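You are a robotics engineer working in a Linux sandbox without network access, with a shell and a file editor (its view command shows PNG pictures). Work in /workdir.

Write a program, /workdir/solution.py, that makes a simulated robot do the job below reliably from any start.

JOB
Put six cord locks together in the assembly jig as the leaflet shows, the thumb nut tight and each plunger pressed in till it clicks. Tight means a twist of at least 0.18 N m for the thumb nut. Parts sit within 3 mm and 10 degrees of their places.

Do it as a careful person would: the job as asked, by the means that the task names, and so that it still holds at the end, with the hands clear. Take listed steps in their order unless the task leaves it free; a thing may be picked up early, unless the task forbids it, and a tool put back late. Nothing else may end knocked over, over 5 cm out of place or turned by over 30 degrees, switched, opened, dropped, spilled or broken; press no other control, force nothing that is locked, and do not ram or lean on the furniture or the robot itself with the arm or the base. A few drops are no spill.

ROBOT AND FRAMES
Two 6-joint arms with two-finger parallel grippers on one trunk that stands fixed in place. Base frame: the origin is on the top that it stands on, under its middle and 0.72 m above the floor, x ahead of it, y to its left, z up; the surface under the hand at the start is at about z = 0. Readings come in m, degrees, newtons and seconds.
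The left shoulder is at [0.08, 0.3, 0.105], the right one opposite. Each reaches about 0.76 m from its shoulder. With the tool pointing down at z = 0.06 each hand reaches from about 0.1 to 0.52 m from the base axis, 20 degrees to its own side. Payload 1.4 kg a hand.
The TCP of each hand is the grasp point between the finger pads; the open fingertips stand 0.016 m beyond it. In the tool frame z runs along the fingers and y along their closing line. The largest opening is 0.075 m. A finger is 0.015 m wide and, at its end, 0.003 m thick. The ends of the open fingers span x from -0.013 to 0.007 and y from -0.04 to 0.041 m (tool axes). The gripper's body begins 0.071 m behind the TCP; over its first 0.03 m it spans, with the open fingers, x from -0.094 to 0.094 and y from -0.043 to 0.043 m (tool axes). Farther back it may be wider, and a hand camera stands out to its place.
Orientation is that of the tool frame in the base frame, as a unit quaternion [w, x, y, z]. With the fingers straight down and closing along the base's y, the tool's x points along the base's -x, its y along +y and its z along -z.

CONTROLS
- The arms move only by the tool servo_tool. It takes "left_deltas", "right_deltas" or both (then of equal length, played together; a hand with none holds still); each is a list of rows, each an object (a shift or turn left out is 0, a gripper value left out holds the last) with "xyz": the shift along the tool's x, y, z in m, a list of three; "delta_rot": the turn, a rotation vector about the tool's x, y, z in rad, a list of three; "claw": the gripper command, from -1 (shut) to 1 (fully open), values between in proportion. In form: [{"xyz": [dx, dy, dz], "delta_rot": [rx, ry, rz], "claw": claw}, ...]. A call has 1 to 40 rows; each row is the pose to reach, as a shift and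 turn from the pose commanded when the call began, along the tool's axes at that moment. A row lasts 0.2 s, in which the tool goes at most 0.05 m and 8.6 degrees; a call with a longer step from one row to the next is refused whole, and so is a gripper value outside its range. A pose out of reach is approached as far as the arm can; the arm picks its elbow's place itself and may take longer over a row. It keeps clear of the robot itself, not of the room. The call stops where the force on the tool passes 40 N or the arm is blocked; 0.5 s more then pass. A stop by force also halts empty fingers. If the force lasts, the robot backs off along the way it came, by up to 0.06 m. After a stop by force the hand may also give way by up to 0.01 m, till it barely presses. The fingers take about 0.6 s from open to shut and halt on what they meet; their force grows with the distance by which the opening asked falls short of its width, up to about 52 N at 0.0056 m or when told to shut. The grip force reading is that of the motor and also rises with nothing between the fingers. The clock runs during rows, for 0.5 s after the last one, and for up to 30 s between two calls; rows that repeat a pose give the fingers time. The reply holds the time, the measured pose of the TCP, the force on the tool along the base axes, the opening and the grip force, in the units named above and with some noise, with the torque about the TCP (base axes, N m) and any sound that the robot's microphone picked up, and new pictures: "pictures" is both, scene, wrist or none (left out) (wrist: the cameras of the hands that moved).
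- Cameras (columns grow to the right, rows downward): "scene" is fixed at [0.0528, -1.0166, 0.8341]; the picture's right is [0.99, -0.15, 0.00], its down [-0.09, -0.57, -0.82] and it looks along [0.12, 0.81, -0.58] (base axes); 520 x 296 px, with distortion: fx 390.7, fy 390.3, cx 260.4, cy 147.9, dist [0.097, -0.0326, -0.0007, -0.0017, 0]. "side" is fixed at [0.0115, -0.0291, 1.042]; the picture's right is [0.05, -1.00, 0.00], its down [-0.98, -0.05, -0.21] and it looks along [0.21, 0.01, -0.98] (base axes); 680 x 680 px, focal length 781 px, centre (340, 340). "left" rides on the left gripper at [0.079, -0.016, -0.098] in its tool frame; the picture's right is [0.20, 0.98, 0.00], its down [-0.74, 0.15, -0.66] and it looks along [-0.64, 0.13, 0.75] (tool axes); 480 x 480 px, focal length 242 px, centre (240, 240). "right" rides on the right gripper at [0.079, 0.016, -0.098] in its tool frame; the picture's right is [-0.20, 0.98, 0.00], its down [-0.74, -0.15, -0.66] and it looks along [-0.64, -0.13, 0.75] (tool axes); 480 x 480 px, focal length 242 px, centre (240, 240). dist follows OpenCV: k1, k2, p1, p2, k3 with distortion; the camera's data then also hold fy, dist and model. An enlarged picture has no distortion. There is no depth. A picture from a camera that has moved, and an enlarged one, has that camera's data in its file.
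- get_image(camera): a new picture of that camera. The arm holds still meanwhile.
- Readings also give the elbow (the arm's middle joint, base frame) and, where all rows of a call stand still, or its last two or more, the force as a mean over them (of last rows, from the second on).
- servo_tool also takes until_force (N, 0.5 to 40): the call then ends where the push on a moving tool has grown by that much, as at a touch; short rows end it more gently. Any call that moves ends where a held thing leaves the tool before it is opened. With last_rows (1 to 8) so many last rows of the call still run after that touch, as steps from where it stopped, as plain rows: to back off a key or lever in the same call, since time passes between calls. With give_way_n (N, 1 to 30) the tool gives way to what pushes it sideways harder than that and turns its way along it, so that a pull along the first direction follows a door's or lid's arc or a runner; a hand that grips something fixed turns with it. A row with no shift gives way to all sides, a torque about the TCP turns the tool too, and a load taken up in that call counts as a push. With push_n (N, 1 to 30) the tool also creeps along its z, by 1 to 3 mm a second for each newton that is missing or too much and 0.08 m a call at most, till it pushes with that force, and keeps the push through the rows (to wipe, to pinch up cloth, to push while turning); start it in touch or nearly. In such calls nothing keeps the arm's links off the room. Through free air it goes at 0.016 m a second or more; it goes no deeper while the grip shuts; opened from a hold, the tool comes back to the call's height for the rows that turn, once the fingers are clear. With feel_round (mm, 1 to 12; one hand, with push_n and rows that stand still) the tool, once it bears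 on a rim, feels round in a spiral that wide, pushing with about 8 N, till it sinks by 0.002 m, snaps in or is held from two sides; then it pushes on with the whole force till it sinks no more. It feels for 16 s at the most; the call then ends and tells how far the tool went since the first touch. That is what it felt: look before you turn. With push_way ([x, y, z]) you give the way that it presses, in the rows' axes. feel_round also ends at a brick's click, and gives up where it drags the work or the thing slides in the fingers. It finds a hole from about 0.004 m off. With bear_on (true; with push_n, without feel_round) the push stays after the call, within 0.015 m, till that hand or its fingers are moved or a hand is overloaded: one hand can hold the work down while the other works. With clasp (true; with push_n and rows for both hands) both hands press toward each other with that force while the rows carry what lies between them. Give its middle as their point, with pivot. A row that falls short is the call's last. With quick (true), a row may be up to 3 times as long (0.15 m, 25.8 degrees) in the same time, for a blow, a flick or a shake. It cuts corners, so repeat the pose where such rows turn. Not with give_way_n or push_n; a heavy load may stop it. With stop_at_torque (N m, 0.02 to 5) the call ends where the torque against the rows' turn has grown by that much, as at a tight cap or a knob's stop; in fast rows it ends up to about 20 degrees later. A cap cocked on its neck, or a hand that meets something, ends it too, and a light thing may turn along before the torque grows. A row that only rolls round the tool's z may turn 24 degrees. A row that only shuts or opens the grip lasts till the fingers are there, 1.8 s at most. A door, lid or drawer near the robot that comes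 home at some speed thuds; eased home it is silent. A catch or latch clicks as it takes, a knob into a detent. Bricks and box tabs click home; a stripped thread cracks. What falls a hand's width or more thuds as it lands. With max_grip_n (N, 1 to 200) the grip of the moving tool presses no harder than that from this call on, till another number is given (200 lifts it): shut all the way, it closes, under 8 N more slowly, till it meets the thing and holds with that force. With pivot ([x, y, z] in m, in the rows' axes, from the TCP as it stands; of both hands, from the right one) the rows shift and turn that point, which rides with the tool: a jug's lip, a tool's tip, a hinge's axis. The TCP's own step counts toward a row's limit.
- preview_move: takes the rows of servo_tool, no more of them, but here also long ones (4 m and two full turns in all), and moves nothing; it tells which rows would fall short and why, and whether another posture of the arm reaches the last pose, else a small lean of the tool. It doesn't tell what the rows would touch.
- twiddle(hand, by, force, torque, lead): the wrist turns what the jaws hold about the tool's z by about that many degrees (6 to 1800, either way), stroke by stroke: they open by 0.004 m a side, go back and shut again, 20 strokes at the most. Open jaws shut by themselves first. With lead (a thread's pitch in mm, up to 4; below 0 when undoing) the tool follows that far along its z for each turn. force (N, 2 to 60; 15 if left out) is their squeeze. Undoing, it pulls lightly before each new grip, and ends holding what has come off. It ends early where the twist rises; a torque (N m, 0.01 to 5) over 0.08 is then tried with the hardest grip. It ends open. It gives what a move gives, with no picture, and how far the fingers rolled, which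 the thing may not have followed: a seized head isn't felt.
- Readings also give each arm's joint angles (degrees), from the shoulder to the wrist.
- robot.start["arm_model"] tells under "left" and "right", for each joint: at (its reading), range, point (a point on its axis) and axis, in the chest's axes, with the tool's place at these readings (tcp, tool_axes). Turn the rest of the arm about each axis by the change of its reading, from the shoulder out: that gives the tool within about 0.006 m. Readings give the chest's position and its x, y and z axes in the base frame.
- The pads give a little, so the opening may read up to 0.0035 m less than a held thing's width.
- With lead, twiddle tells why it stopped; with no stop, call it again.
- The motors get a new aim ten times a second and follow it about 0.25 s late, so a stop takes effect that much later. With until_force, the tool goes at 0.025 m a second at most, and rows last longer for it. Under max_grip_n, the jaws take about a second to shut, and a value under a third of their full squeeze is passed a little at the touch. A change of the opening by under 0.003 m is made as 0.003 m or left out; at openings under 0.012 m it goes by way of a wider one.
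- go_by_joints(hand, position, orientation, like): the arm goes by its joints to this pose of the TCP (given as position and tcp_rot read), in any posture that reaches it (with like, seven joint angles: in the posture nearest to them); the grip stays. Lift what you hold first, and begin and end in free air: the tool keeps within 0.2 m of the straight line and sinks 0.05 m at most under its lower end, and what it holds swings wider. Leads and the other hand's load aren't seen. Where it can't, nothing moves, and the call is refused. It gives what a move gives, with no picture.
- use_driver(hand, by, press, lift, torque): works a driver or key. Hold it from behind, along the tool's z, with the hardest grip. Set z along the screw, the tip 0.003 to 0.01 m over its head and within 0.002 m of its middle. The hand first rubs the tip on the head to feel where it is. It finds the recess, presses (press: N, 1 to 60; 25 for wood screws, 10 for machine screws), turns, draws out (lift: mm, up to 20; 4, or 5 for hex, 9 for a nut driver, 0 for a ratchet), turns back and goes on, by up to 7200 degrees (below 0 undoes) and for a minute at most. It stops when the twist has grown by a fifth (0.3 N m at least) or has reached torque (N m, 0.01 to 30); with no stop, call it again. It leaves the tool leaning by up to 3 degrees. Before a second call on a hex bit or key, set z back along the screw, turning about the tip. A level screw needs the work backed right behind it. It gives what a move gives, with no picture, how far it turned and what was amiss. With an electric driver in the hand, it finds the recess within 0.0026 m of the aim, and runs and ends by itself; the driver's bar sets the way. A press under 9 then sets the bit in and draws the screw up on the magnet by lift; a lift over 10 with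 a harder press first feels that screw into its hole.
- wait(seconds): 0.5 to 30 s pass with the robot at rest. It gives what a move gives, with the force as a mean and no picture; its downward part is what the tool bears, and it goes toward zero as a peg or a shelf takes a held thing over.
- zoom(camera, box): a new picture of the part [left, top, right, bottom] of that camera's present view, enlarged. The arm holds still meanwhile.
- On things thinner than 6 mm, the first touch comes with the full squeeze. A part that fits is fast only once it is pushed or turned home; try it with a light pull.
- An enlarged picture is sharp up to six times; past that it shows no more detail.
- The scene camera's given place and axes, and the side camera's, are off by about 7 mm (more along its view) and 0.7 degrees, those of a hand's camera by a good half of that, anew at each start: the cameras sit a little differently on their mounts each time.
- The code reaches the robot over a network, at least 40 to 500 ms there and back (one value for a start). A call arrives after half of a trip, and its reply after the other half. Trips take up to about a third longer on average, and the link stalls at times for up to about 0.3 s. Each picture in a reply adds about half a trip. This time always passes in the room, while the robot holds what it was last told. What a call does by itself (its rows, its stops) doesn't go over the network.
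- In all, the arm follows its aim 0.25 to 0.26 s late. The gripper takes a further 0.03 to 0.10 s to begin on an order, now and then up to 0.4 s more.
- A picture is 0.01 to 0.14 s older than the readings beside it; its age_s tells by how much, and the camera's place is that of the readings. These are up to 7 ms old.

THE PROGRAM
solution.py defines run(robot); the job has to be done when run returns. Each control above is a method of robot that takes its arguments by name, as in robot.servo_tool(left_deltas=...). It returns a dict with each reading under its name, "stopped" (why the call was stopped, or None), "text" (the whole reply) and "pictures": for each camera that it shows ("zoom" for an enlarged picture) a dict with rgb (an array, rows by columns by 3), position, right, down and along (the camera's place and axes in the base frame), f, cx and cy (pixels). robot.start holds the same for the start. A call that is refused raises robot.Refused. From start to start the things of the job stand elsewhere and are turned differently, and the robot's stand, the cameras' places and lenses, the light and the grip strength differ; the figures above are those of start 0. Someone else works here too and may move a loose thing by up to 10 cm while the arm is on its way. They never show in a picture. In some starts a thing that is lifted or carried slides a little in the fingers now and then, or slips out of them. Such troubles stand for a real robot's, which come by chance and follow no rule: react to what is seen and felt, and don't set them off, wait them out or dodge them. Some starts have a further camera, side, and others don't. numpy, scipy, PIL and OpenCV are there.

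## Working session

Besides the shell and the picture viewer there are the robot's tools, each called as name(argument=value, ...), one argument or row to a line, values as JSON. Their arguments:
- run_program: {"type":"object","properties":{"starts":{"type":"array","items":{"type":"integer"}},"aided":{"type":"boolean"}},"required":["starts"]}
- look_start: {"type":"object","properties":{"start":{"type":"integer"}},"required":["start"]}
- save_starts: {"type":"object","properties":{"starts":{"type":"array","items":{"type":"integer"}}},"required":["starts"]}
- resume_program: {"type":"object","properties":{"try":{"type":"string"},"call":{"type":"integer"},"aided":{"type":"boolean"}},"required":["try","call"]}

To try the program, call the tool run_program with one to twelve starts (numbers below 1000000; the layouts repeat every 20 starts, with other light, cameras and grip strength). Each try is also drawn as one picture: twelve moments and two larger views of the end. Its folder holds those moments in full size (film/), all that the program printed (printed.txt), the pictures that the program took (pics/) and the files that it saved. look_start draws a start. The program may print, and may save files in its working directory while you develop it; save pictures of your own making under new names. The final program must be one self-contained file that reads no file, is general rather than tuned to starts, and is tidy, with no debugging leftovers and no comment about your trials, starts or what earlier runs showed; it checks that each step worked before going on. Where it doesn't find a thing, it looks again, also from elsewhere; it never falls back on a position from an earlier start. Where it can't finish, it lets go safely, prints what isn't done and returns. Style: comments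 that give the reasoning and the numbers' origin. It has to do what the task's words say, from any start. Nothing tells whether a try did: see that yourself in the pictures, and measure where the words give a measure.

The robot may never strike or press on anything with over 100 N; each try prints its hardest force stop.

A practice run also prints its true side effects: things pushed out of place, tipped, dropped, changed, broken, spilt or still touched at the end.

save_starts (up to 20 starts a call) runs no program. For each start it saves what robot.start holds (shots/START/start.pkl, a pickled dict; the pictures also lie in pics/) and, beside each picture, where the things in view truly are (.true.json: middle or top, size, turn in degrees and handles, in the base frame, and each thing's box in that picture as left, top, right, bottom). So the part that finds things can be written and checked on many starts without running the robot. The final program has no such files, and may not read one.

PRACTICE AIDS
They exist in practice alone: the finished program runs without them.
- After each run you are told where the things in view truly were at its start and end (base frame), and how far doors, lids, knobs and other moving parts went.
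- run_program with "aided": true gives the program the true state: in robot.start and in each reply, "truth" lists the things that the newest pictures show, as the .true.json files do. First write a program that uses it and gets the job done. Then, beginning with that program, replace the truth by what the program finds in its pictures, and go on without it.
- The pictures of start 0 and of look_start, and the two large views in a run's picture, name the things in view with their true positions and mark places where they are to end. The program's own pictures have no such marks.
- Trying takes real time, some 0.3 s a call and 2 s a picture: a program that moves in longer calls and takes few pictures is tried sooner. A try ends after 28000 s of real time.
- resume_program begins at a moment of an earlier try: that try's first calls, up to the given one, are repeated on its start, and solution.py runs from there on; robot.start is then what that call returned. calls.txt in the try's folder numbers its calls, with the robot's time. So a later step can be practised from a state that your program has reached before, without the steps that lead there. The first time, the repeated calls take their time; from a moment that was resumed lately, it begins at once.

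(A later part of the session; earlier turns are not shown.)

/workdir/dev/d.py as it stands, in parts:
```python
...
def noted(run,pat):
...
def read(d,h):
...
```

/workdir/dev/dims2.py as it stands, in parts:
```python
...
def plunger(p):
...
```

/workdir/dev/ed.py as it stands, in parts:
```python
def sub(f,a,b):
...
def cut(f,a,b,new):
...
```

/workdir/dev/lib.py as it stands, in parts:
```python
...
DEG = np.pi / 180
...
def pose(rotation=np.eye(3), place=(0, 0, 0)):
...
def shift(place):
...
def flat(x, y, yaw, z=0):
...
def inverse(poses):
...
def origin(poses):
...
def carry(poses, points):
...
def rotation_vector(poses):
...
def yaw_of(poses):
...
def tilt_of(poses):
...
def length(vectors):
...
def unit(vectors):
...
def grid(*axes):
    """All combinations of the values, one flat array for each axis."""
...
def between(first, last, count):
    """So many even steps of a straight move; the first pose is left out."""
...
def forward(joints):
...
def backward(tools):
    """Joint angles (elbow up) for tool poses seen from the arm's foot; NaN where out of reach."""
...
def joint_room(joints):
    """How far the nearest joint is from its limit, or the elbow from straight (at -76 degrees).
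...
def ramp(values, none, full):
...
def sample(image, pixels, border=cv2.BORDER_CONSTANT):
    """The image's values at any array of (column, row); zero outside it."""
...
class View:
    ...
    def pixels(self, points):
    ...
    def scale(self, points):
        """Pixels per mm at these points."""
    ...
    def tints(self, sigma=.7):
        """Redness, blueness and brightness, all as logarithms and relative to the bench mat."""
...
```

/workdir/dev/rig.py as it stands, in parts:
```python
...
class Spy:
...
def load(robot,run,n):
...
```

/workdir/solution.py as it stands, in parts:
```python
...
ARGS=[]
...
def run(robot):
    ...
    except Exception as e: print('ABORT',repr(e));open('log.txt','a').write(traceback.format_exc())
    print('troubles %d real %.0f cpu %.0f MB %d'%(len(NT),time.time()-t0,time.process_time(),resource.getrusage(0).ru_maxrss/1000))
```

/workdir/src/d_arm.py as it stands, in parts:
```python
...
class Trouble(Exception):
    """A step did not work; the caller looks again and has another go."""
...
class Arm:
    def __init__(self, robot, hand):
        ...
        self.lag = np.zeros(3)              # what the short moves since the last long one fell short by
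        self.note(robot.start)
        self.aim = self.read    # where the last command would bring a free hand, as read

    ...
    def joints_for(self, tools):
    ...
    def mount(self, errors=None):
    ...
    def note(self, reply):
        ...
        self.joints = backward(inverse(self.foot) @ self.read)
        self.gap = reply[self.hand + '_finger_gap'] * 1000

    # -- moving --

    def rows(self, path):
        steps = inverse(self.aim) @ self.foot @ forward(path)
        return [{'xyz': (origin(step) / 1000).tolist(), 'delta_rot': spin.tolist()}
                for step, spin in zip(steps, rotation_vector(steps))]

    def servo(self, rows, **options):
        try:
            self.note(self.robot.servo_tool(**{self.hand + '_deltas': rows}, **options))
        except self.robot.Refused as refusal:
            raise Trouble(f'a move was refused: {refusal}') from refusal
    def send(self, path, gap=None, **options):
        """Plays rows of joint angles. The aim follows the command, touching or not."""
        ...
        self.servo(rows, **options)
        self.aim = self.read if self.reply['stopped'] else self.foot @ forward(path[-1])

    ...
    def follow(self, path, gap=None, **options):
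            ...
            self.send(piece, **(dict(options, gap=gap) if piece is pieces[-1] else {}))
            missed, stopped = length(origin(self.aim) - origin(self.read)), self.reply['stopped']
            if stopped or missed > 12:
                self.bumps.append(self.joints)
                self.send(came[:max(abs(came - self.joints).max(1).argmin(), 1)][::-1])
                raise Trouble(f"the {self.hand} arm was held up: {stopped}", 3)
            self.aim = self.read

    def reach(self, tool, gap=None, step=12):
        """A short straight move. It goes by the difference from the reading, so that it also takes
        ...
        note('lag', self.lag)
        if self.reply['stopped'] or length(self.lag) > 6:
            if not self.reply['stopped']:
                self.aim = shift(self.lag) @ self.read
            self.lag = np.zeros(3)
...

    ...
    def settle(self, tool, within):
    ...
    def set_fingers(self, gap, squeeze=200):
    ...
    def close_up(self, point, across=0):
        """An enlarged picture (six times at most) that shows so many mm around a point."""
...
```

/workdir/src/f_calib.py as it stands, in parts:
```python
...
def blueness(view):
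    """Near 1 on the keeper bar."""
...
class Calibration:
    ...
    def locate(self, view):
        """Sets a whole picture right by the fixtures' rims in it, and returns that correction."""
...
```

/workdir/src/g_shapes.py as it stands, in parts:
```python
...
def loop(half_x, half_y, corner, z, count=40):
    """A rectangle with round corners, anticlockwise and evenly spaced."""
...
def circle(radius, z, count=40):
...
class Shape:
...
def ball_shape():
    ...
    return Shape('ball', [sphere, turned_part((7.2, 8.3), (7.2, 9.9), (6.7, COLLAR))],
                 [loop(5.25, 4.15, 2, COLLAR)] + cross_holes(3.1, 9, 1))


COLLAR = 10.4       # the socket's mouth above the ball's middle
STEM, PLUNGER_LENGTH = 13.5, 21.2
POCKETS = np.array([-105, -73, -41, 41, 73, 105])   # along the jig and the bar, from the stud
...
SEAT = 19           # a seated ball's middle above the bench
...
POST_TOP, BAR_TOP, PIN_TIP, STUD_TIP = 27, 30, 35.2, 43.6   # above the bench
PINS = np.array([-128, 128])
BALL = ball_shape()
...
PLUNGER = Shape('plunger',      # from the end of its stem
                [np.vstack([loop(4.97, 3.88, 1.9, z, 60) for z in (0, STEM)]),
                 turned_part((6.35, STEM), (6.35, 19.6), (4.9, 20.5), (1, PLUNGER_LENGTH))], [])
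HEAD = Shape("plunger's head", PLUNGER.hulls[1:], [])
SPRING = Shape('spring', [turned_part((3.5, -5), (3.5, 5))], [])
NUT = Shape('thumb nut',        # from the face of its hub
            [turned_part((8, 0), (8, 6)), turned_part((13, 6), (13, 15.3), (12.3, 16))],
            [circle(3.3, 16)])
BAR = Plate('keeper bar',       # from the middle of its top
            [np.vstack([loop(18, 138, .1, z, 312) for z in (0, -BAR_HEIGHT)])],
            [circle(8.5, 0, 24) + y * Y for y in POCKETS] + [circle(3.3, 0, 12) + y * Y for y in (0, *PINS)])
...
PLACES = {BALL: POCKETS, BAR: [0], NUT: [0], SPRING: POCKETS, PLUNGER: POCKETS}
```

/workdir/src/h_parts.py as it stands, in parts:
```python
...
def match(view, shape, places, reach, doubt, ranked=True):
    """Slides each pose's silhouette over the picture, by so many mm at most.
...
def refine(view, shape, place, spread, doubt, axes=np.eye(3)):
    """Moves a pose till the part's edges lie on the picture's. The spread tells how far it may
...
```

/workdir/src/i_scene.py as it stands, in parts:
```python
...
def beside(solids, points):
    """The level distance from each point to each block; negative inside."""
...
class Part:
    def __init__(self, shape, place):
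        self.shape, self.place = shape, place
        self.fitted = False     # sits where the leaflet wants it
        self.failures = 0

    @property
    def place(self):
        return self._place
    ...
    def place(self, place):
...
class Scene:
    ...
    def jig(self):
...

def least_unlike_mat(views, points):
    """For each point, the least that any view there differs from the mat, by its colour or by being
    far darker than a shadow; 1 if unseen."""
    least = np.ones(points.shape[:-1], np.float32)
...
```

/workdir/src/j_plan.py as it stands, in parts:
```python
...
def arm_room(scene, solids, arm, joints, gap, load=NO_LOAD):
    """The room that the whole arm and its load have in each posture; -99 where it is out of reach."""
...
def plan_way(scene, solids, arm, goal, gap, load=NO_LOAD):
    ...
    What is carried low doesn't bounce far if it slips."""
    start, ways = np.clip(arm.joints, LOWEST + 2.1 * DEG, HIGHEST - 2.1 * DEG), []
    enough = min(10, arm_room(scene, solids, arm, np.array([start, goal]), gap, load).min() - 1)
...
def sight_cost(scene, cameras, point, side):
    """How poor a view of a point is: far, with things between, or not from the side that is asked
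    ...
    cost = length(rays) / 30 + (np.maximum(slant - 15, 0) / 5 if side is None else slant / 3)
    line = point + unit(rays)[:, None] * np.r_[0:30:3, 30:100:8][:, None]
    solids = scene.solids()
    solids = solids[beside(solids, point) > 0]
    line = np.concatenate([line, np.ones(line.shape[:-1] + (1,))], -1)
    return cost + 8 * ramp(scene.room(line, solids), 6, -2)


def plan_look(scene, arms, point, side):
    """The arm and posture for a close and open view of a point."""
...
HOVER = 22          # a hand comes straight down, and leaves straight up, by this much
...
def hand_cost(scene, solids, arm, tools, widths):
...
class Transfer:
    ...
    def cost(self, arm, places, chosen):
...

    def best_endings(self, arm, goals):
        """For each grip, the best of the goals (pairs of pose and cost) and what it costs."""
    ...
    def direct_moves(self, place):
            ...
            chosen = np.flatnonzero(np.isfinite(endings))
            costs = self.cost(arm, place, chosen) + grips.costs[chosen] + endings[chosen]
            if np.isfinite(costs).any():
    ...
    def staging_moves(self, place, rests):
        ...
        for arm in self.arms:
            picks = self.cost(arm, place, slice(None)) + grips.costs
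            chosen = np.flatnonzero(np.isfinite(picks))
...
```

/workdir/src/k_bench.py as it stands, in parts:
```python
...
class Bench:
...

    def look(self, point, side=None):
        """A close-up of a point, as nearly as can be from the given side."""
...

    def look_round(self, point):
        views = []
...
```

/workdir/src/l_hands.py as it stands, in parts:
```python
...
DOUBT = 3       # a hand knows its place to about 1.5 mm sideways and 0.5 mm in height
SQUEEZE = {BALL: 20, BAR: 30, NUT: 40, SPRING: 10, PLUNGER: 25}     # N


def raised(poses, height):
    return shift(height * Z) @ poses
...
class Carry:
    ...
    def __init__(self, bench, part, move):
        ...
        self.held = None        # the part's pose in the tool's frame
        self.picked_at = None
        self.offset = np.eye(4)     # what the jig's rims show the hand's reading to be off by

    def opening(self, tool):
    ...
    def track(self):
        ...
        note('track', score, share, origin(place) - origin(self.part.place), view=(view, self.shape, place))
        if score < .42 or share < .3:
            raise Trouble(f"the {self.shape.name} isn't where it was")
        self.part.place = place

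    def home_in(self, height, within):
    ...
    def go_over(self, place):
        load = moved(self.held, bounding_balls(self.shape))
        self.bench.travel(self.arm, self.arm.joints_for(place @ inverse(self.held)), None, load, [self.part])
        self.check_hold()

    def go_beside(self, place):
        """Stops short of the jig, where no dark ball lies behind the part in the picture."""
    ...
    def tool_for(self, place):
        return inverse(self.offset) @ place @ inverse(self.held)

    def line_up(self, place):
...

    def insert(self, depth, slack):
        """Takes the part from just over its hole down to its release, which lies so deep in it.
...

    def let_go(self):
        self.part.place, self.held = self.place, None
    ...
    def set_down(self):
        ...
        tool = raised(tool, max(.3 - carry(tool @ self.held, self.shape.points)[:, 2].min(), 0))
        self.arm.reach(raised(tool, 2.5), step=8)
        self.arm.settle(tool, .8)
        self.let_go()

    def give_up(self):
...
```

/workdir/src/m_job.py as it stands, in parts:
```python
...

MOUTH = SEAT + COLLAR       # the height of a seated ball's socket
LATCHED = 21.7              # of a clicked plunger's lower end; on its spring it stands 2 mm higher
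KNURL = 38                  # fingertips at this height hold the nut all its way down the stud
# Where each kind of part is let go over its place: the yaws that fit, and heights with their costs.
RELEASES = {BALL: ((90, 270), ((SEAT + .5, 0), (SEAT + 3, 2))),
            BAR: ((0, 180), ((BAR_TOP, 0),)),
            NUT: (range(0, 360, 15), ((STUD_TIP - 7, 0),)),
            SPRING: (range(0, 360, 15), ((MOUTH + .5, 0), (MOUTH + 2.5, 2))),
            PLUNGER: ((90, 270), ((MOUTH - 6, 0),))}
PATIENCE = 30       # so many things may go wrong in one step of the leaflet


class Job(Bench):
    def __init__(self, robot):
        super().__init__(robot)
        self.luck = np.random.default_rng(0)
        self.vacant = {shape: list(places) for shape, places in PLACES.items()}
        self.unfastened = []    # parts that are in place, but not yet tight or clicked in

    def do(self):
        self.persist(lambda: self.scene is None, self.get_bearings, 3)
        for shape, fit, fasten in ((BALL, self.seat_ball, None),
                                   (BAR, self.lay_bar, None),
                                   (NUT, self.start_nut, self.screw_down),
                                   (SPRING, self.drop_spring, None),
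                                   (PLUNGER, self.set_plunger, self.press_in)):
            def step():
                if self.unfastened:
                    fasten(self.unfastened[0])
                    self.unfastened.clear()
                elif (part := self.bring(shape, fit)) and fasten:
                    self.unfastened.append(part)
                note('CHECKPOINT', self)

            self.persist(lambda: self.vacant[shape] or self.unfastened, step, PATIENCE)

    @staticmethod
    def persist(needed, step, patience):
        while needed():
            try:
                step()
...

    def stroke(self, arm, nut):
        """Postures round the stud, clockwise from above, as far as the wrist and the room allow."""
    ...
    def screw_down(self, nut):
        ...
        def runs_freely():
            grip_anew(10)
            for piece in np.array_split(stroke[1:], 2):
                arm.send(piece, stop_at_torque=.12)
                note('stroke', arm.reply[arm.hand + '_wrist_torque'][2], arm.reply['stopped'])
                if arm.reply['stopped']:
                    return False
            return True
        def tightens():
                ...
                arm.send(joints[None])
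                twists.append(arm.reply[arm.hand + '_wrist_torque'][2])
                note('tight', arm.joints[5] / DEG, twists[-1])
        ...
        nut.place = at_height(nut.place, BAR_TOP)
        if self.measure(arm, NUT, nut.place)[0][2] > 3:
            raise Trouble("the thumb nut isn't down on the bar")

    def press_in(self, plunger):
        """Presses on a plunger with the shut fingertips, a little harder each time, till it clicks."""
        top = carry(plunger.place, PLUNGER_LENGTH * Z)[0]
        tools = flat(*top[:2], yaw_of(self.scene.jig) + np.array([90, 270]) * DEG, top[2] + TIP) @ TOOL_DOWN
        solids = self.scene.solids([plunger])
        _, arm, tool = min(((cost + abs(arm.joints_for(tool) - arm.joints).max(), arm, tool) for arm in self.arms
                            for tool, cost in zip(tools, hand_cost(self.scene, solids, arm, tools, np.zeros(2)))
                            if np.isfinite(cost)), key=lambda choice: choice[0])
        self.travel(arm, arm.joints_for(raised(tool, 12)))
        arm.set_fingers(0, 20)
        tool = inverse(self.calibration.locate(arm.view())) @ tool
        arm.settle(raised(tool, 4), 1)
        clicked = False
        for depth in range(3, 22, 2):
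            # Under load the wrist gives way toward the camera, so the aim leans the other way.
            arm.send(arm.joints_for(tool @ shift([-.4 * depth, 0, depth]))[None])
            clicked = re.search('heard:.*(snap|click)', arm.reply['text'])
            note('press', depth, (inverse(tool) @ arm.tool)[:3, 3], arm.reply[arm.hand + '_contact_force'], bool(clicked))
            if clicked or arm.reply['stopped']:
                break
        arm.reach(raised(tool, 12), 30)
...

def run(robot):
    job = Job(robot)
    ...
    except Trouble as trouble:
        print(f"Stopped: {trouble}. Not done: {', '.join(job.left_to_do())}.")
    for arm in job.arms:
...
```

View /workdir/v/a.png

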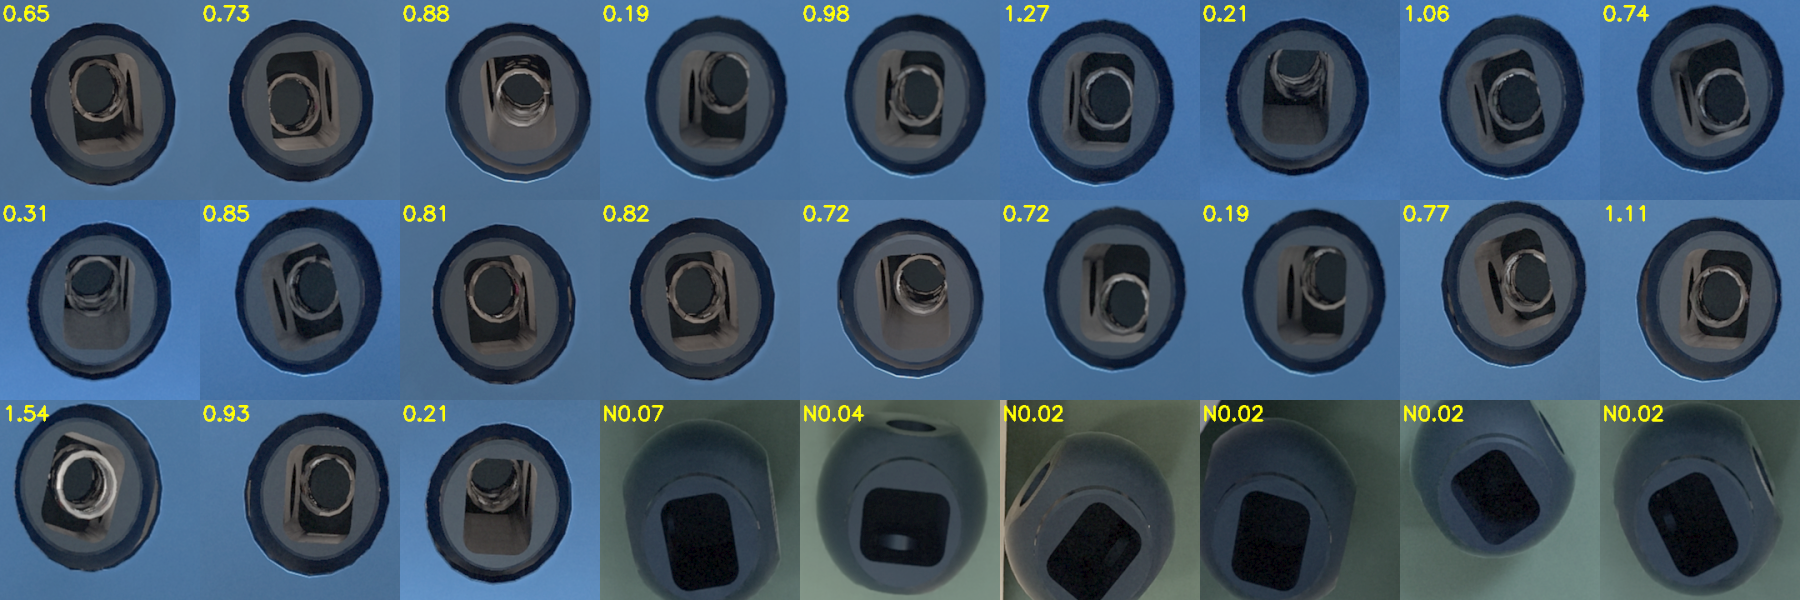

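```bash
cd /workdir && cp -r src src_bak_032 && cat dev/ed.py && python3 - <<'E'
import sys; sys.path.insert(0,'dev')
from ed import sub,cut
import re
def rep(f,a,b):
    s=open('src/'+f).read(); assert s.count(a)==1,(f,a,s.count(a)); open('src/'+f,'w').write(s.replace(a,b))
# ---- arm
rep('d_arm.py','''        steps = inverse(self.aim) @ self.foot @ forward(path)
        return [{'xyz': (origin(step) / 1000).tolist(), 'delta_rot': spin.tolist()}
                for step, spin in zip(steps, rotation_vector(steps))]
''','''        steps = inverse(self.aim) @ self.foot @ forward(path)
        spins = rotation_vector(steps)
        for before, spin in zip(spins, spins[1:]):
            if length(spin - before) > np.pi:       # past half a turn it goes on the same way round
                spin -= 2 * np.pi * unit(spin)
        return [{'xyz': (origin(step) / 1000).tolist(), 'delta_rot': spin.tolist()}
                for step, spin in zip(steps, spins)]
''')
rep('d_arm.py','''        self.gap = reply[self.hand + '_finger_gap'] * 1000
''','''        self.gap = reply[self.hand + '_finger_gap'] * 1000
        text = reply.get('text', '')
        self.stopped = reply.get('stopped') or 'out of reach' in text
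        self.heard_click |= bool(re.search('heard:.*(snap|click)', text))
''')
rep('d_arm.py','''        self.note(robot.start)
''','''        self.heard_click = False
        self.note(robot.start)
''')
rep('d_arm.py',"self.aim = self.read if self.reply['stopped'] else","self.aim = self.read if self.stopped else")
rep('d_arm.py','''            missed, stopped = length(origin(self.aim) - origin(self.read)), self.reply['stopped']
            if stopped or missed > 12:
                self.bumps.append(self.joints)
                self.send(came[:max(abs(came - self.joints).max(1).argmin(), 1)][::-1])
                raise Trouble(f"the {self.hand} arm was held up: {stopped}", 3)
            self.aim = self.read
''','''            if self.stopped or length(origin(self.aim) - origin(self.read)) > 12:
                self.bumps.append(self.joints)
                aimed = backward(inverse(self.foot) @ self.aim)
                self.send(came[abs(came - aimed).max(1).argmin()::-1])
                raise Trouble(f'the {self.hand} arm was held up', 3)
            self.aim = self.read
''')
rep('d_arm.py','''        if self.reply['stopped'] or length(self.lag) > 6:
            if not self.reply['stopped']:
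''','''        if self.stopped or length(self.lag) > 6:
            if not self.stopped:
''')
# ---- scene / plan
rep('i_scene.py','''        self.fitted = False     # sits where the leaflet wants it
        self.failures = 0
''','''        self.station = None     # where along the jig it sits as the leaflet wants it
        self.fast = False       # tight, or clicked in
        self.failures = 0

    @property
    def fitted(self):
        return self.station is not None
''')
rep('i_scene.py','''

def least_unlike_mat(''','''
    def sight_room(self, point, cameras):
        """How far each camera's line of sight to a point stays off what stands around it."""
        line = point + unit(origin(cameras) - point)[..., None, :] * np.r_[0:40:3, 40:100:8][:, None]
        solids = self.solids()
        return self.room(np.concatenate([line, np.ones(line.shape[:-1] + (1,))], -1),
                         solids[beside(solids, point) > 0])


def least_unlike_mat(''')
rep('j_plan.py','''    line = point + unit(rays)[:, None] * np.r_[0:30:3, 30:100:8][:, None]
    solids = scene.solids()
    solids = solids[beside(solids, point) > 0]
    line = np.concatenate([line, np.ones(line.shape[:-1] + (1,))], -1)
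    return cost + 8 * ramp(scene.room(line, solids), 6, -2)
''','''    return cost + 8 * ramp(scene.sight_room(point, cameras), 6, -2)
''')
rep('j_plan.py','''    start, ways = np.clip(''','''    if joint_room(goal) <= 2 * DEG:
        raise Trouble(f"the {arm.hand} arm can't get there")
    start, ways = np.clip(''')
rep('j_plan.py','''    def best_endings(self''','''    def pick_cost(self, arm, place, chosen):
        """For picking up, it also counts whether the hand's camera sees the part."""
        costs = self.cost(arm, place, chosen) + self.grips.costs[chosen]
        if (possible := np.isfinite(costs)).any():
            cameras = place @ self.grips.tools[chosen][possible] @ arm.mount()
            middle = carry(place, self.part.shape.middle)[0]
            costs[possible] += 8 * ramp(self.scene.sight_room(middle, cameras), 4, -1)
        return costs

    def best_endings(self''')
rep('j_plan.py',"costs = self.cost(arm, place, chosen) + grips.costs[chosen] + endings[chosen]","costs = self.pick_cost(arm, place, chosen) + endings[chosen]")
rep('j_plan.py',"picks = self.cost(arm, place, slice(None)) + grips.costs","picks = self.pick_cost(arm, place, slice(None))")
rep('g_shapes.py','''HEAD = Shape("plunger's head", PLUNGER.hulls[1:], [])
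''','')
# ---- parts
open('src/h_parts.py','a').write('''

def coil_contrast(view, ball):
    """How clearly the top turn of a spring shows as a bright ring deep in a ball's socket."""
    x, y = grid(np.arange(-2.4, 2.5, .2), np.arange(-1.2, 1.3, .2))
    rings = np.c_[x, y, 0 * x][:, None] + np.array([circle(radius, 2) for radius in (3.15, 1.2, 3.9)])[:, None]
    sight = carry(inverse(ball), origin(view.camera))[0]
    shown = (abs(rings[2] + (COLLAR - 2) * sight / sight[2])[..., :2] < SOCKET).all(-1)
    light = view.tints(.12 * view.scale(origin(ball)))[2]
    wire, inside, outside = sample(light, view.pixels(carry(ball, rings)))
    contrast = np.clip(wire - np.maximum(np.median(inside, 1)[:, None], outside), -.5, .5)
    return ((contrast * shown).sum(1) / np.maximum(shown.sum(1), 20)).max()


def head_height(view, plunger):
    """How high a plunger's lower end stands, by how much of the blue bar its head hides, and how
    clearly the head's rim shows."""
    heights = np.arange(18, 33, .25)
    places = shift(np.outer(heights - plunger[2, 3], Z)) @ plunger
    blue = ramp(blueness(view), .2, .6)
    inside, outside = (sample(blue, view.pixels(carry(places, circle(radius, 19.6)))) for radius in (5.7, 7))
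    contrast = gaussian_filter1d((outside - inside).mean(1), 2)
    return heights[contrast.argmax()], contrast.max()
''')
rep('g_shapes.py','[loop(5.25, 4.15, 2, COLLAR)]','[loop(*SOCKET, 2, COLLAR)]')
rep('g_shapes.py','STEM, PLUNGER_LENGTH =',"SOCKET = 5.25, 4.15     # half its length and width\nSTEM, PLUNGER_LENGTH =")
# ---- hands
rep('l_hands.py','''PLUNGER: 25}     # N
''','''PLUNGER: 25}     # N
# How deep a part is in its place when it is let go, and how much too high it may be by then.
ENTRY = {BALL: (6, 3), BAR: (16, 2), NUT: (7, 2.5), SPRING: (4.5, 2.2), PLUNGER: (6, 3)}
''')
rep('l_hands.py','''        if score < .42 or share < .3:
            raise Trouble(f"the {self.shape.name} isn't where it was")
        self.part.place = place
''','''        if score > .42 and share > .3:
            self.part.place = place
        elif self.scene.sight_room(self.part.middle, view.camera) > 2:     # else something hides it
            raise Trouble(f"the {self.shape.name} isn't where it was")
''')
rep('l_hands.py','''self.arm.joints_for(place @ inverse(self.held)), None, load''','''self.arm.joints_for(self.tool_for(place)), None, load''')
s=open('src/l_hands.py').read()
a=s.index('    def go_beside(');b=s.index('    @property\n    def place')
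s=s[:a]+'''    def approach(self, place):
        """Goes to a pose over the jig and measures the hold. A spring or a plunger is measured
        just beside the jig, where neither the bar nor a dark ball lies behind it in the picture."""
        if self.shape not in (SPRING, PLUNGER):
            self.go_over(place)
            self.see_hold()
            return
        stops = shift(np.outer([-45, 45, 0], self.scene.jig[:3, 0])) @ place
        joints = self.arm.joints_for(stops @ inverse(self.held))
        room = arm_room(self.scene, self.scene.solids([self.part]), self.arm, joints, self.arm.gap)
        self.go_over(stops[np.argmax(room.round())])
        self.see_hold()
        self.go_over(place)

'''+s[b:]
open('src/l_hands.py','w').write(s)
rep('l_hands.py','''        return inverse(self.offset) @ place @ inverse(self.held)
''','''        """The hand rights a part that sits askew in the fingers, as far as its joints allow."""
        planned = pose(inverse(self.move.grip)[:3, :3], origin(self.held))
        holds = np.concatenate([[self.held], between(self.held, planned, 6)])
        tools = inverse(self.offset) @ place @ inverse(holds)
        return tools[np.minimum(joint_room(self.arm.joints_for(tools)), 2.5 * DEG).argmax()]
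''')
s=open('src/l_hands.py').read()
a=s.index('    def insert(');b=s.index('    def let_go(')
s=s[:a]+'''    def insert(self):
        """Takes the part into its place in the jig and lets it go there."""
        arm, goal, (depth, slack) = self.arm, self.move.release, ENTRY[self.shape]
        for attempt in range(1 if self.shape is NUT else 4):    # a nut that jams tips in the fingers
            self.approach(raised(goal, max(HOVER, depth + 14)))
            self.line_up(raised(goal, depth + 3))
            # Many small steps shake a part off a rim; the aim lies a little too low, to press.
            arm.send(arm.joints_for(between(arm.tool, raised(self.tool_for(goal), -1.5), 10)))
            if attempt > 1 and not self.is_at(goal, slack):
                arm.servo([{}] * 3, push_n=8, feel_round=2, push_way=(-arm.tool[2, :3]).tolist())
                arm.aim = arm.read
                note('feel', arm.reply['text'].split('chest axes')[-1].replace('\\n', '|'))
            if self.shape in (BALL, NUT):
                self.see_hold()
            if self.is_at(goal, slack):
                self.let_go()
                return
            arm.reach(raised(arm.tool, HOVER))
        raise Trouble(f"the {self.shape.name} doesn't go in")

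'''+s[b:]
open('src/l_hands.py','w').write(s)
rep('l_hands.py','''        self.arm.reach(raised(tool, 2.5), step=8)
        self.arm.settle(tool, .8)
        self.let_go()
''','''        self.arm.reach(raised(tool, 3), step=8)
        self.arm.reach(tool, step=2)
        self.let_go()
''')
rep('l_hands.py','''        self.picked_at = None
''','''        self.picked_at = None
        self.arm.heard_click = False
''')
# ---- job
s=open('src/m_job.py').read()
a=s.index('MOUTH =');b=s.index('    def stroke(')
s=s[:a]+'''MOUTH = SEAT + COLLAR       # the height of a seated ball's socket
KNURL = 38                  # fingertips at this height hold the nut all its way down the stud
# Where each kind of part is let go over its place: the yaws that fit, and heights with their costs.
RELEASES = {BALL: ((90, 270), ((SEAT + .5, 0), (SEAT + 3, 2))),
            BAR: ((0, 180), ((BAR_TOP, 0),)),
            NUT: (range(0, 360, 15), ((STUD_TIP - 7, 0),)),
            SPRING: (range(90, 450, 15), ((MOUTH + .5, 0), (MOUTH + 2.5, 2))),
            PLUNGER: ((90, 270), ((MOUTH - 6, 0),))}
RESTS = {BALL: SEAT, BAR: BAR_TOP, NUT: STUD_TIP - 7, SPRING: SEAT - 3, PLUNGER: MOUTH - 6}
PATIENCE = 16       # so many things may go wrong before the next part is done


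class Job(Bench):
    def __init__(self, robot):
        super().__init__(robot)
        self.luck = np.random.default_rng(0)
        self.checks = {BALL: self.ball_sits, BAR: self.bar_sits, NUT: self.nut_sits,
                       SPRING: self.spring_sits, PLUNGER: self.plunger_sits}
        self.fasteners = {NUT: self.screw_down, PLUNGER: self.press_in}

    def do(self):
        patience, fewest = 3, np.inf
        while left := len(self.left_to_do()):
            if self.scene and left < fewest:
                patience, fewest = PATIENCE, left
            try:
                self.step()
                note('CHECKPOINT', self)
            except Trouble as trouble:
                note('TROUBLE', trouble)
                patience -= trouble.gravity
                if patience <= 0:
                    raise
                print(f'Having another go: {trouble}.')

    def step(self):
        """Works on the first thing in the leaflet that isn't done."""
        if not self.scene:
            self.get_bearings()
            return
        verb, shape, station = self.left_to_do()[0]
        if verb == 'fasten':
            self.fasten(self.fitted(shape)[station])
        elif shape is not BAR or all(map(self.still_sits, self.fitted(BALL).values())):
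            self.bring(shape)

    # -- the books --

    def parts(self, shape):
        return [part for part in self.scene.parts if part.shape is shape] if self.scene else []

    def loose(self, shape):
        return [part for part in self.parts(shape) if not part.fitted]

    def fitted(self, shape):
        return {part.station: part for part in self.parts(shape) if part.fitted}

    def vacant(self, shape):
        return [station for station in PLACES[shape] if station not in self.fitted(shape)]

    def left_to_do(self):
        return ([('fasten', shape, station) for shape in self.fasteners
                 for station, part in self.fitted(shape).items() if not part.fast]
                + [('fit', shape, station) for shape in PLACES for station in self.vacant(shape)])

    def seat(self, shape, station):
        return self.scene.jig @ flat(0, station, RELEASES[shape][0][0] * DEG, RESTS[shape])

    def has_arrived(self, part, station):
        """Whatever went before, only a look decides whether a part is in its place."""
        with suppress(Trouble):
            if self.checks[part.shape](self.seat(part.shape, station), part):
                part.place, part.station = self.seat(part.shape, station), station
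                return True
        return False

    def still_sits(self, part):
        if self.has_arrived(part, part.station):
            return True
        part.station = None
        self.find_again(part)
        raise Trouble(f'a {part.shape.name} has left its place')

    # -- getting parts to the jig --

    def next_part(self, shape):
        if not self.loose(shape):
            self.comb()
        if not self.loose(shape):
            raise Trouble(f'no {shape.name} is to be found', PATIENCE / 2)
        return min(self.loose(shape), key=lambda part: 1000 * (part.failures // 2)
                   + min(length(part.middle - origin(arm.tool)) for arm in self.arms))

    def plan(self, part):
        """The next move toward the nearest vacant place; after failures others count too."""
        jig, (yaws, heights) = self.scene.jig, RELEASES[part.shape]
        strays = [other.middle for other in self.scene.parts if not other.fitted and other is not part]
        places = sorted(self.vacant(part.shape), key=lambda y: length(carry(jig, y * Y)[0] - part.middle)
                        + 1000 * any(length((carry(jig, y * Y)[0] - stray)[:2]) < 18 for stray in strays))
        goals = [(jig @ flat(0, y, yaw * DEG, z), cost)
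                 for y in places[:1 + int(part.failures)] for yaw in yaws for z, cost in heights]
        for _ in range(8):
            move = Transfer(self.scene, self.arms, part, goals, self.luck).plan()
            note('move', part.shape.name, part.middle, move.cost, move.arm.hand, move.last, part.place[2, :3])
            self.make_way_for(move.arm)
            ends = move.arm.joints_for(np.array([part.place, move.release]) @ move.grip)
            if all(map(move.arm.allows_posture, ends)):
                return move
        raise Trouble(f"the robot's body is in the way of the {part.shape.name}")

    def bring(self, shape):
        """Makes one move with one part, and finds out where that has left it."""
        part, hand = self.next_part(shape), None
        try:
            hand = Carry(self, part, self.plan(part))
            hand.pick()
            if hand.move.last:
                hand.insert()
            else:
                hand.set_down()
        except Trouble:
            part.failures += 1
            if hand:
                with suppress(Trouble):
                    hand.give_up()
                self.account_for(hand)
            raise
        part.failures += 1 if hand.move.last else .25
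        self.account_for(hand)
        if not part.fitted and (hand.move.last or part.failures > 2):
            raise Trouble(f"the {shape.name} hasn't stayed as it was put")

    def account_for(self, hand):
        part = hand.part
        station = round((inverse(self.scene.jig) @ hand.move.release)[1, 3])
        if hand.move.last and hand.picked_at is not None and self.has_arrived(part, station):
            part.fast = part.shape is PLUNGER and hand.arm.heard_click
            return
        self.find_again(part)
        # A spring that slipped may have dropped into any socket.
        if part.shape is SPRING and SPRING in self.missing():
            if any(self.has_arrived(part, station) for station in self.vacant(SPRING)):
                self.scene.parts.append(part)

    # -- checking that a part sits in its place --

    def stand_over(self, point, part):
        """Brings a hand upright over a point of the jig, best with its camera looking along it.
        Returns the arm and the pose in which its fingertips would be at the point."""
        yaws, choices = np.arange(0, 360, 30) * DEG, []
        tools = flat(*point[:2], yaw_of(self.scene.jig) + yaws, point[2] + TIP) @ TOOL_DOWN
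        for arm in self.arms:
            costs = (hand_cost(self.scene, self.scene.solids([part]), arm, tools, 0 * yaws)
                     + 6 * abs(np.cos(yaws)) + abs(arm.joints_for(tools) - arm.joints).max(1))
            choices += [(cost, arm, tool) for cost, tool in zip(costs, tools) if np.isfinite(cost)]
        for _, arm, tool in sorted(choices, key=lambda choice: choice[0])[:4]:
            with suppress(Trouble):
                self.travel(arm, arm.joints_for(raised(tool, 14)), 36)
                return arm, tool
        raise Trouble(f'no hand gets over the {part.shape.name}')

    def jig_view(self, arm, point):
        """A close-up of a point on the jig, set right by the jig's rims."""
        correction = self.calibration.locate(arm.view())
        view = arm.close_up(point, 42)
        view.camera = correction @ view.camera
        return view

    def measure(self, arm, shape, place, reach):
        """How far a part in the jig is from a pose (a vector; infinite if it isn't seen), and how far
        turned. The jig holds it sideways, so what the picture leaves open is put down to its height."""
        view = self.jig_view(arm, carry(place, shape.middle)[0])
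        found = match(view, shape, [place], reach, .3)[0][1]
        share, found = refine(view, shape, found, [10, 10, 20] if shape is BALL else [.01] * 3, .3)
        note('measure', share, origin(found) - origin(place), rotation_vector(found @ inverse(place)) / DEG, view=(view, shape, found))
        return (np.where(share > .4, origin(found) - origin(place), np.inf),
                length(rotation_vector(found @ inverse(place))))

    def ball_sits(self, seat, _):
        for side in (ANY_SIDE, unit(Z + .7 * seat[:3, 1]), unit(Z - .7 * seat[:3, 1])):
            off, turned = self.measure(self.face(origin(seat), side), BALL, seat, 5)
            if length(off) < 2.5 and turned < 8 * DEG:
                return True
        return False

    def bar_sits(self, seat, bar):
        view = self.stand_over(origin(seat) + 14 * Z, bar)[0].view()
        self.calibration.locate(view)
        share, found = refine(view, BAR, seat, [2, 2, 2], 1)
        note('bar', share, carry(found - seat, np.outer(PINS, Y)).ravel(), view=(view, BAR, found))
        return share > .4 and length(carry(found - seat, np.outer(PINS, Y))).max() < 3

    def nut_sits(self, seat, nut):
        """On the stud at any height, from just started to tight."""
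        arm, _ = self.stand_over(origin(seat) + 16 * Z, nut)
        off, _ = self.measure(arm, NUT, raised(seat, -3), 7)
        return length(off[:2]) < 2 and abs(off[2]) < 6

    def spring_sits(self, seat, _):
        for side in (Z, unit(Z + .2 * seat[:3, 0]), unit(Z - .2 * seat[:3, 0])):
            mouth = origin(at_height(seat, MOUTH))
            view = self.jig_view(self.face(mouth, side), mouth)
            note('socket', coil_contrast(view, at_height(seat, SEAT)), view=(view, BALL, at_height(seat, SEAT)))
            if coil_contrast(view, at_height(seat, SEAT)) > .15:
                return True
        return False

    def plunger_sits(self, seat, plunger):
        top = origin(seat) + PLUNGER_LENGTH * Z
        view = self.jig_view(self.stand_over(top, plunger)[0], top - 5 * Z)
        height, contrast = head_height(view, seat)
        note('head', height, contrast, view=(view, PLUNGER, at_height(seat, height)))
        return contrast > .25 and 19 < height < MOUTH - 2.5

    # -- fastening --

    def fasten(self, part):
        try:
            self.fasteners[part.shape](part)
        except Trouble:
            self.still_sits(part)
            raise
        part.fast = True

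'''+s[b:]
a=s.index('    def press_in(');b=s.index('def run(robot)')
s=s[:a]+'''    def press_in(self, plunger):
        """Presses on a plunger with the shut fingertips, a little harder each time, till it clicks."""
        arm, tool = self.stand_over(origin(plunger.place) + PLUNGER_LENGTH * Z, plunger)
        arm.set_fingers(0, 20)
        tool = inverse(self.calibration.locate(arm.view())) @ tool
        arm.settle(raised(tool, 4), 1)
        arm.heard_click = False
        for depth in range(3, 22, 2):
            # Under load the wrist gives way toward the camera, so the aim leans the other way.
            arm.send(arm.joints_for(tool @ shift([-.4 * depth, 0, depth]))[None])
            note('press', depth, (inverse(tool) @ arm.tool)[:3, 3], arm.reply[arm.hand + '_contact_force'], arm.heard_click)
            if arm.heard_click or arm.stopped:
                break
        arm.reach(raised(tool, 14))
        if not arm.heard_click:
            raise Trouble("the plunger hasn't clicked", 4)
        self.still_sits(plunger)


'''+s[b:]
s=s.replace('''Not done: {', '.join(job.left_to_do())}.")''','''Still to do: {', '.join(left)}.")''').replace('''        print(f"Stopped:''','''        left = [f'{verb} the {shape.name} {station} mm along the jig' for verb, shape, station in job.left_to_do()]
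        print(f"Stopped:''')
open('src/m_job.py','w').write(s)
rep('m_job.py','''            grip_anew(10)
            for piece in np.array_split(stroke[1:], 2):
                arm.send(piece, stop_at_torque=.12)
                note('stroke', arm.reply[arm.hand + '_wrist_torque'][2], arm.reply['stopped'])
                if arm.reply['stopped']:
''','''            grip_anew(14)
            for piece in np.array_split(stroke[1:], 2):
                arm.send(piece, stop_at_torque=.1)
                note('stroke', arm.twist, arm.gap, arm.stopped)
                if arm.stopped or arm.twist > .16:
''')
rep('m_job.py',"twists.append(arm.reply[arm.hand + '_wrist_torque'][2])","twists.append(arm.twist)")
rep('d_arm.py','''        text = reply.get(''','''        self.twist = reply[self.hand + '_wrist_torque'][2]
        text = reply.get(''')
rep('m_job.py',"if self.measure(arm, NUT, nut.place)[0][2] > 3:","if self.measure(arm, NUT, nut.place, 5)[0][2] > 3:")
s=open('src/k_bench.py').read()
a=s.index('    def look(self');b=s.index('    def look_round(')
s=s[:a]+'''    def face(self, point, side=STEEPLY):
        """Turns a hand's camera on a point, as nearly as can be from that side. Returns the arm."""
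        for arm in self.arms:
            camera = arm.tool @ arm.mount()
            x, y, z = carry(inverse(camera), point)[0]
            in_picture = abs(x) < .8 * z and -.8 * z < y < (0 if side is ANY_SIDE else -.28) * z     # clear above the fingers
            if in_picture and sight_cost(self.scene, camera[None], point, side)[0] < 10:
                return arm
        arm, joints = plan_look(self.scene, self.arms, point, side)
        self.travel(arm, joints, WIDEST)
        return arm

    def look(self, point, side=STEEPLY):
        return self.face(point, side).close_up(point, 46)

'''+s[b:]
open('src/k_bench.py','w').write(s)
E
grep -n "def blueness" -A8 src/*.py; grep -n "def locate" -A22 src/f_calib.py
```

```text
def sub(f,a,b):
    import glob;p=glob.glob('/workdir/src/'+f+'*')[0];s=open(p).read();assert s.count(a)==1,(f,a,s.count(a));open(p,'w').write(s.replace(a,b))
def cut(f,a,b,new):
    import glob;p=glob.glob('/workdir/src/'+f+'*')[0];s=open(p).read();i=s.index(a);j=s.index(b,i) if b else len(s);open(p,'w').write(s[:i]+new+s[j:])
src/f_calib.py:37:def blueness(view):
src/f_calib.py-38-    """Near 1 on the keeper bar."""
src/f_calib.py-39-    red, blue, _ = view.tints()
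src/f_calib.py-40-    return ramp(blue, .3, .45) * ramp(red, -.15, -.3)
src/f_calib.py-41-
src/f_calib.py-42-
src/f_calib.py-43-def top_view(views, images, points):
src/f_calib.py-44-    """The mean of the images at these points; near views count more."""
src/f_calib.py-45-    total = weights = 1e-9
218:    def locate(self, view):
219-        """Sets a whole picture right by the fixtures' rims in it, and returns that correction."""
220-        pale, camera, places = paleness(view), view.camera, flat(*self.places.T)
221-        pivot, change = shift(carry(view.tool, TIP * Z)[0]), np.zeros(7)
222-
223-        def correction(seven):
224-            return turn(Z, seven[6], origin(view.arm.foot)) @ pivot @ nudge(seven[:6]) @ inverse(pivot)
225-
226-        for reach in (4, 3, 2):
227-            rows = self.match_rims(view, pale, reach)
228-            points = carry(places[rows[:, 0].astype(int)], rows[:, None, 1:4])[:, 0]
229-
230-            def misfits(seven):
231-                view.camera = correction(seven) @ camera
232-                off = ((view.pixels(points) - rows[:, 4:6]) * rows[:, 6:8]).sum(1)
233-                return (off + self.blooms[self.arms.index(view.arm)]) / (reach / 6)
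234-
235-            change = solve(misfits, change, np.zeros(7), np.r_[[.2 * DEG] * 3, [.5] * 3, YAW_PLAY])
236-            view.camera = correction(change) @ camera
237-        return correction(change)
```

```bash
cd /workdir && python3 - <<'E'
import sys; sys.path.insert(0,'dev')
from ed import sub,cut
sub('k_','def face(self, point, side=STEEPLY)','def face(self, point, side)')
sub('k_','(0 if side is ANY_SIDE else -.28)','-.28')
sub('k_','side=STEEPLY','side=None')
cut('m_','    def ball_sits(','    def bar_sits(','''    def ball_sits(self, seat, ball):
        def looks_right(arm):
            off, turned = self.measure(arm, BALL, seat, 5)
            return length(off) < 2.5 and turned < 8 * DEG

        return (looks_right(self.stand_over(origin(seat) + COLLAR * Z, ball)[0])
                or any(looks_right(self.face(origin(seat), unit(Z + way * seat[:3, 1]))) for way in (.6, -.6)))

''')
sub('m_','origin(seat) + 14 * Z, bar','origin(seat) + 16 * Z, bar')
sub('h_','blue = ramp(blueness(view), .2, .6)\n    inside, outside = (sample(blue, ','inside, outside = (sample(blueness(view), ')
E
cat > exp/full.py <<'E'
from rig import *
import resource,traceback
def run(robot):
    t0=time.time();lib.print=lambda s:None if s.startswith('Having') else print(s[:300])
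    if ARGS:
        B=load(robot,ARGS[0],int(ARGS[1]));lib.Job,J=(lambda r:B),lib.Job;do=B.do
        def do2(): lib.Job=J;del B.do;do()
        B.do=do2
    else:
        fasten=lib.Job.fasten
        def f2(s,p):
            fasten(s,p)
            if p.shape is lib.NUT: note('EMPTY',[s.spring_sits(s.seat(lib.SPRING,y),None) for y in (-73,105)])
        lib.Job.fasten=f2
    try: lib.run(B.robot if ARGS else Spy(robot))
    except Exception as e: print('ABORT',repr(e));open('log.txt','a').write(traceback.format_exc())
    print('troubles %d real %.0f cpu %.0f'%(len(NT),time.time()-t0,time.process_time()))
E
python3 build.py exp/full.py; cat build.py; cat > dev/t20.py <<'E'
from d import *
pos=noted('03','*socket')
print(np.sort([coil_contrast(v,T) for v,S,T in pos]))
print(np.sort([coil_contrast(v,T) for v,S,T in noted('03','*inspect') if S is BALL and tilt_of(T)<.05 and unit(origin(v.camera)-origin(T))[2]>.94]))
for n in ['0772_measure','0783_measure','0801_measure','0818_measure']:
    v,name,T=pickle.load(open(f'/workdir/runs/032_start201/v/{n}.pkl','rb'))
    B=pickle.load(open('/workdir/runs/032_start201/ck/772.pkl','rb'))
    for y in (105,73): print(head_height(v,B.scene.jig@flat(0,y,0,23.4)))
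E
python3 dev/t20.py
```

```text
"""build.py [experiment.py]: src/*.py -> dev/lib.py and solution.py; '-' builds the lib only. note(...) lines are dev only."""
import glob,sys,re
text='\n\n'.join(open(f).read().rstrip('\n')+'\n' for f in sorted(glob.glob('/workdir/src/*.py')))
open('/workdir/dev/lib.py','w').write(text+'\nfrom rig import note\n')
if sys.argv[1:]==[]: open('/workdir/solution.py','w').write(re.sub(r'(?m)^ *note\(.*\n','',text))
elif sys.argv[1]!='-':
    open('/workdir/solution.py','w').write("import sys; sys.path[:0]=['/workdir/dev','/workdir']\nimport lib\nfrom lib import *\nARGS=%r\n"%sys.argv[2:]+open(sys.argv[1]).read())
[0.18 0.21 0.23 0.3  0.3  0.31 0.33 0.34 0.35 0.38 0.4  0.4  0.42 0.42 0.44 0.44 0.45 0.45 0.46 0.48 0.5 ]
[-0.11 -0.1  -0.09 -0.08 -0.07 -0.07 -0.06 -0.06 -0.06 -0.06 -0.06 -0.06 -0.06 -0.06 -0.05 -0.05 -0.05 -0.05 -0.05 -0.05 -0.04 -0.04 -0.04 -0.04 -0.04 -0.03 -0.03 -0.03 -0.03 -0.03 -0.03
 -0.03 -0.03 -0.02 -0.02 -0.02 -0.02 -0.02 -0.02 -0.01 -0.01 -0.01 -0.01 -0.01 -0.01 -0.    0.    0.    0.01  0.01  0.02  0.02  0.03  0.03  0.04  0.05  0.05  0.05  0.05  0.12]
(np.float64(22.5), np.float32(0.861485))
(np.float64(30.25), np.float32(0.14531913))
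(np.float64(21.75), np.float32(0.84658945))
(np.float64(29.5), np.float32(0.13711596))
(np.float64(22.0), np.float32(0.8512405))
(np.float64(29.0), np.float32(0.11977036))
(np.float64(22.25), np.float32(0.8411495))
(np.float64(28.75), np.float32(0.08966705))
```

```bash
cd /workdir && sed -i 's/contrast > .25 and 19/contrast > .45 and 19/' src/m_job.py && python3 build.py exp/full.py && python3 -m pyflakes dev/lib.py 2>&1 | head; tail -2 /tmp/mem.log
```

```text
python3.13: No module named pyflakes
13:37:59 367 3617 1
13:38:19 367 3617 1
```

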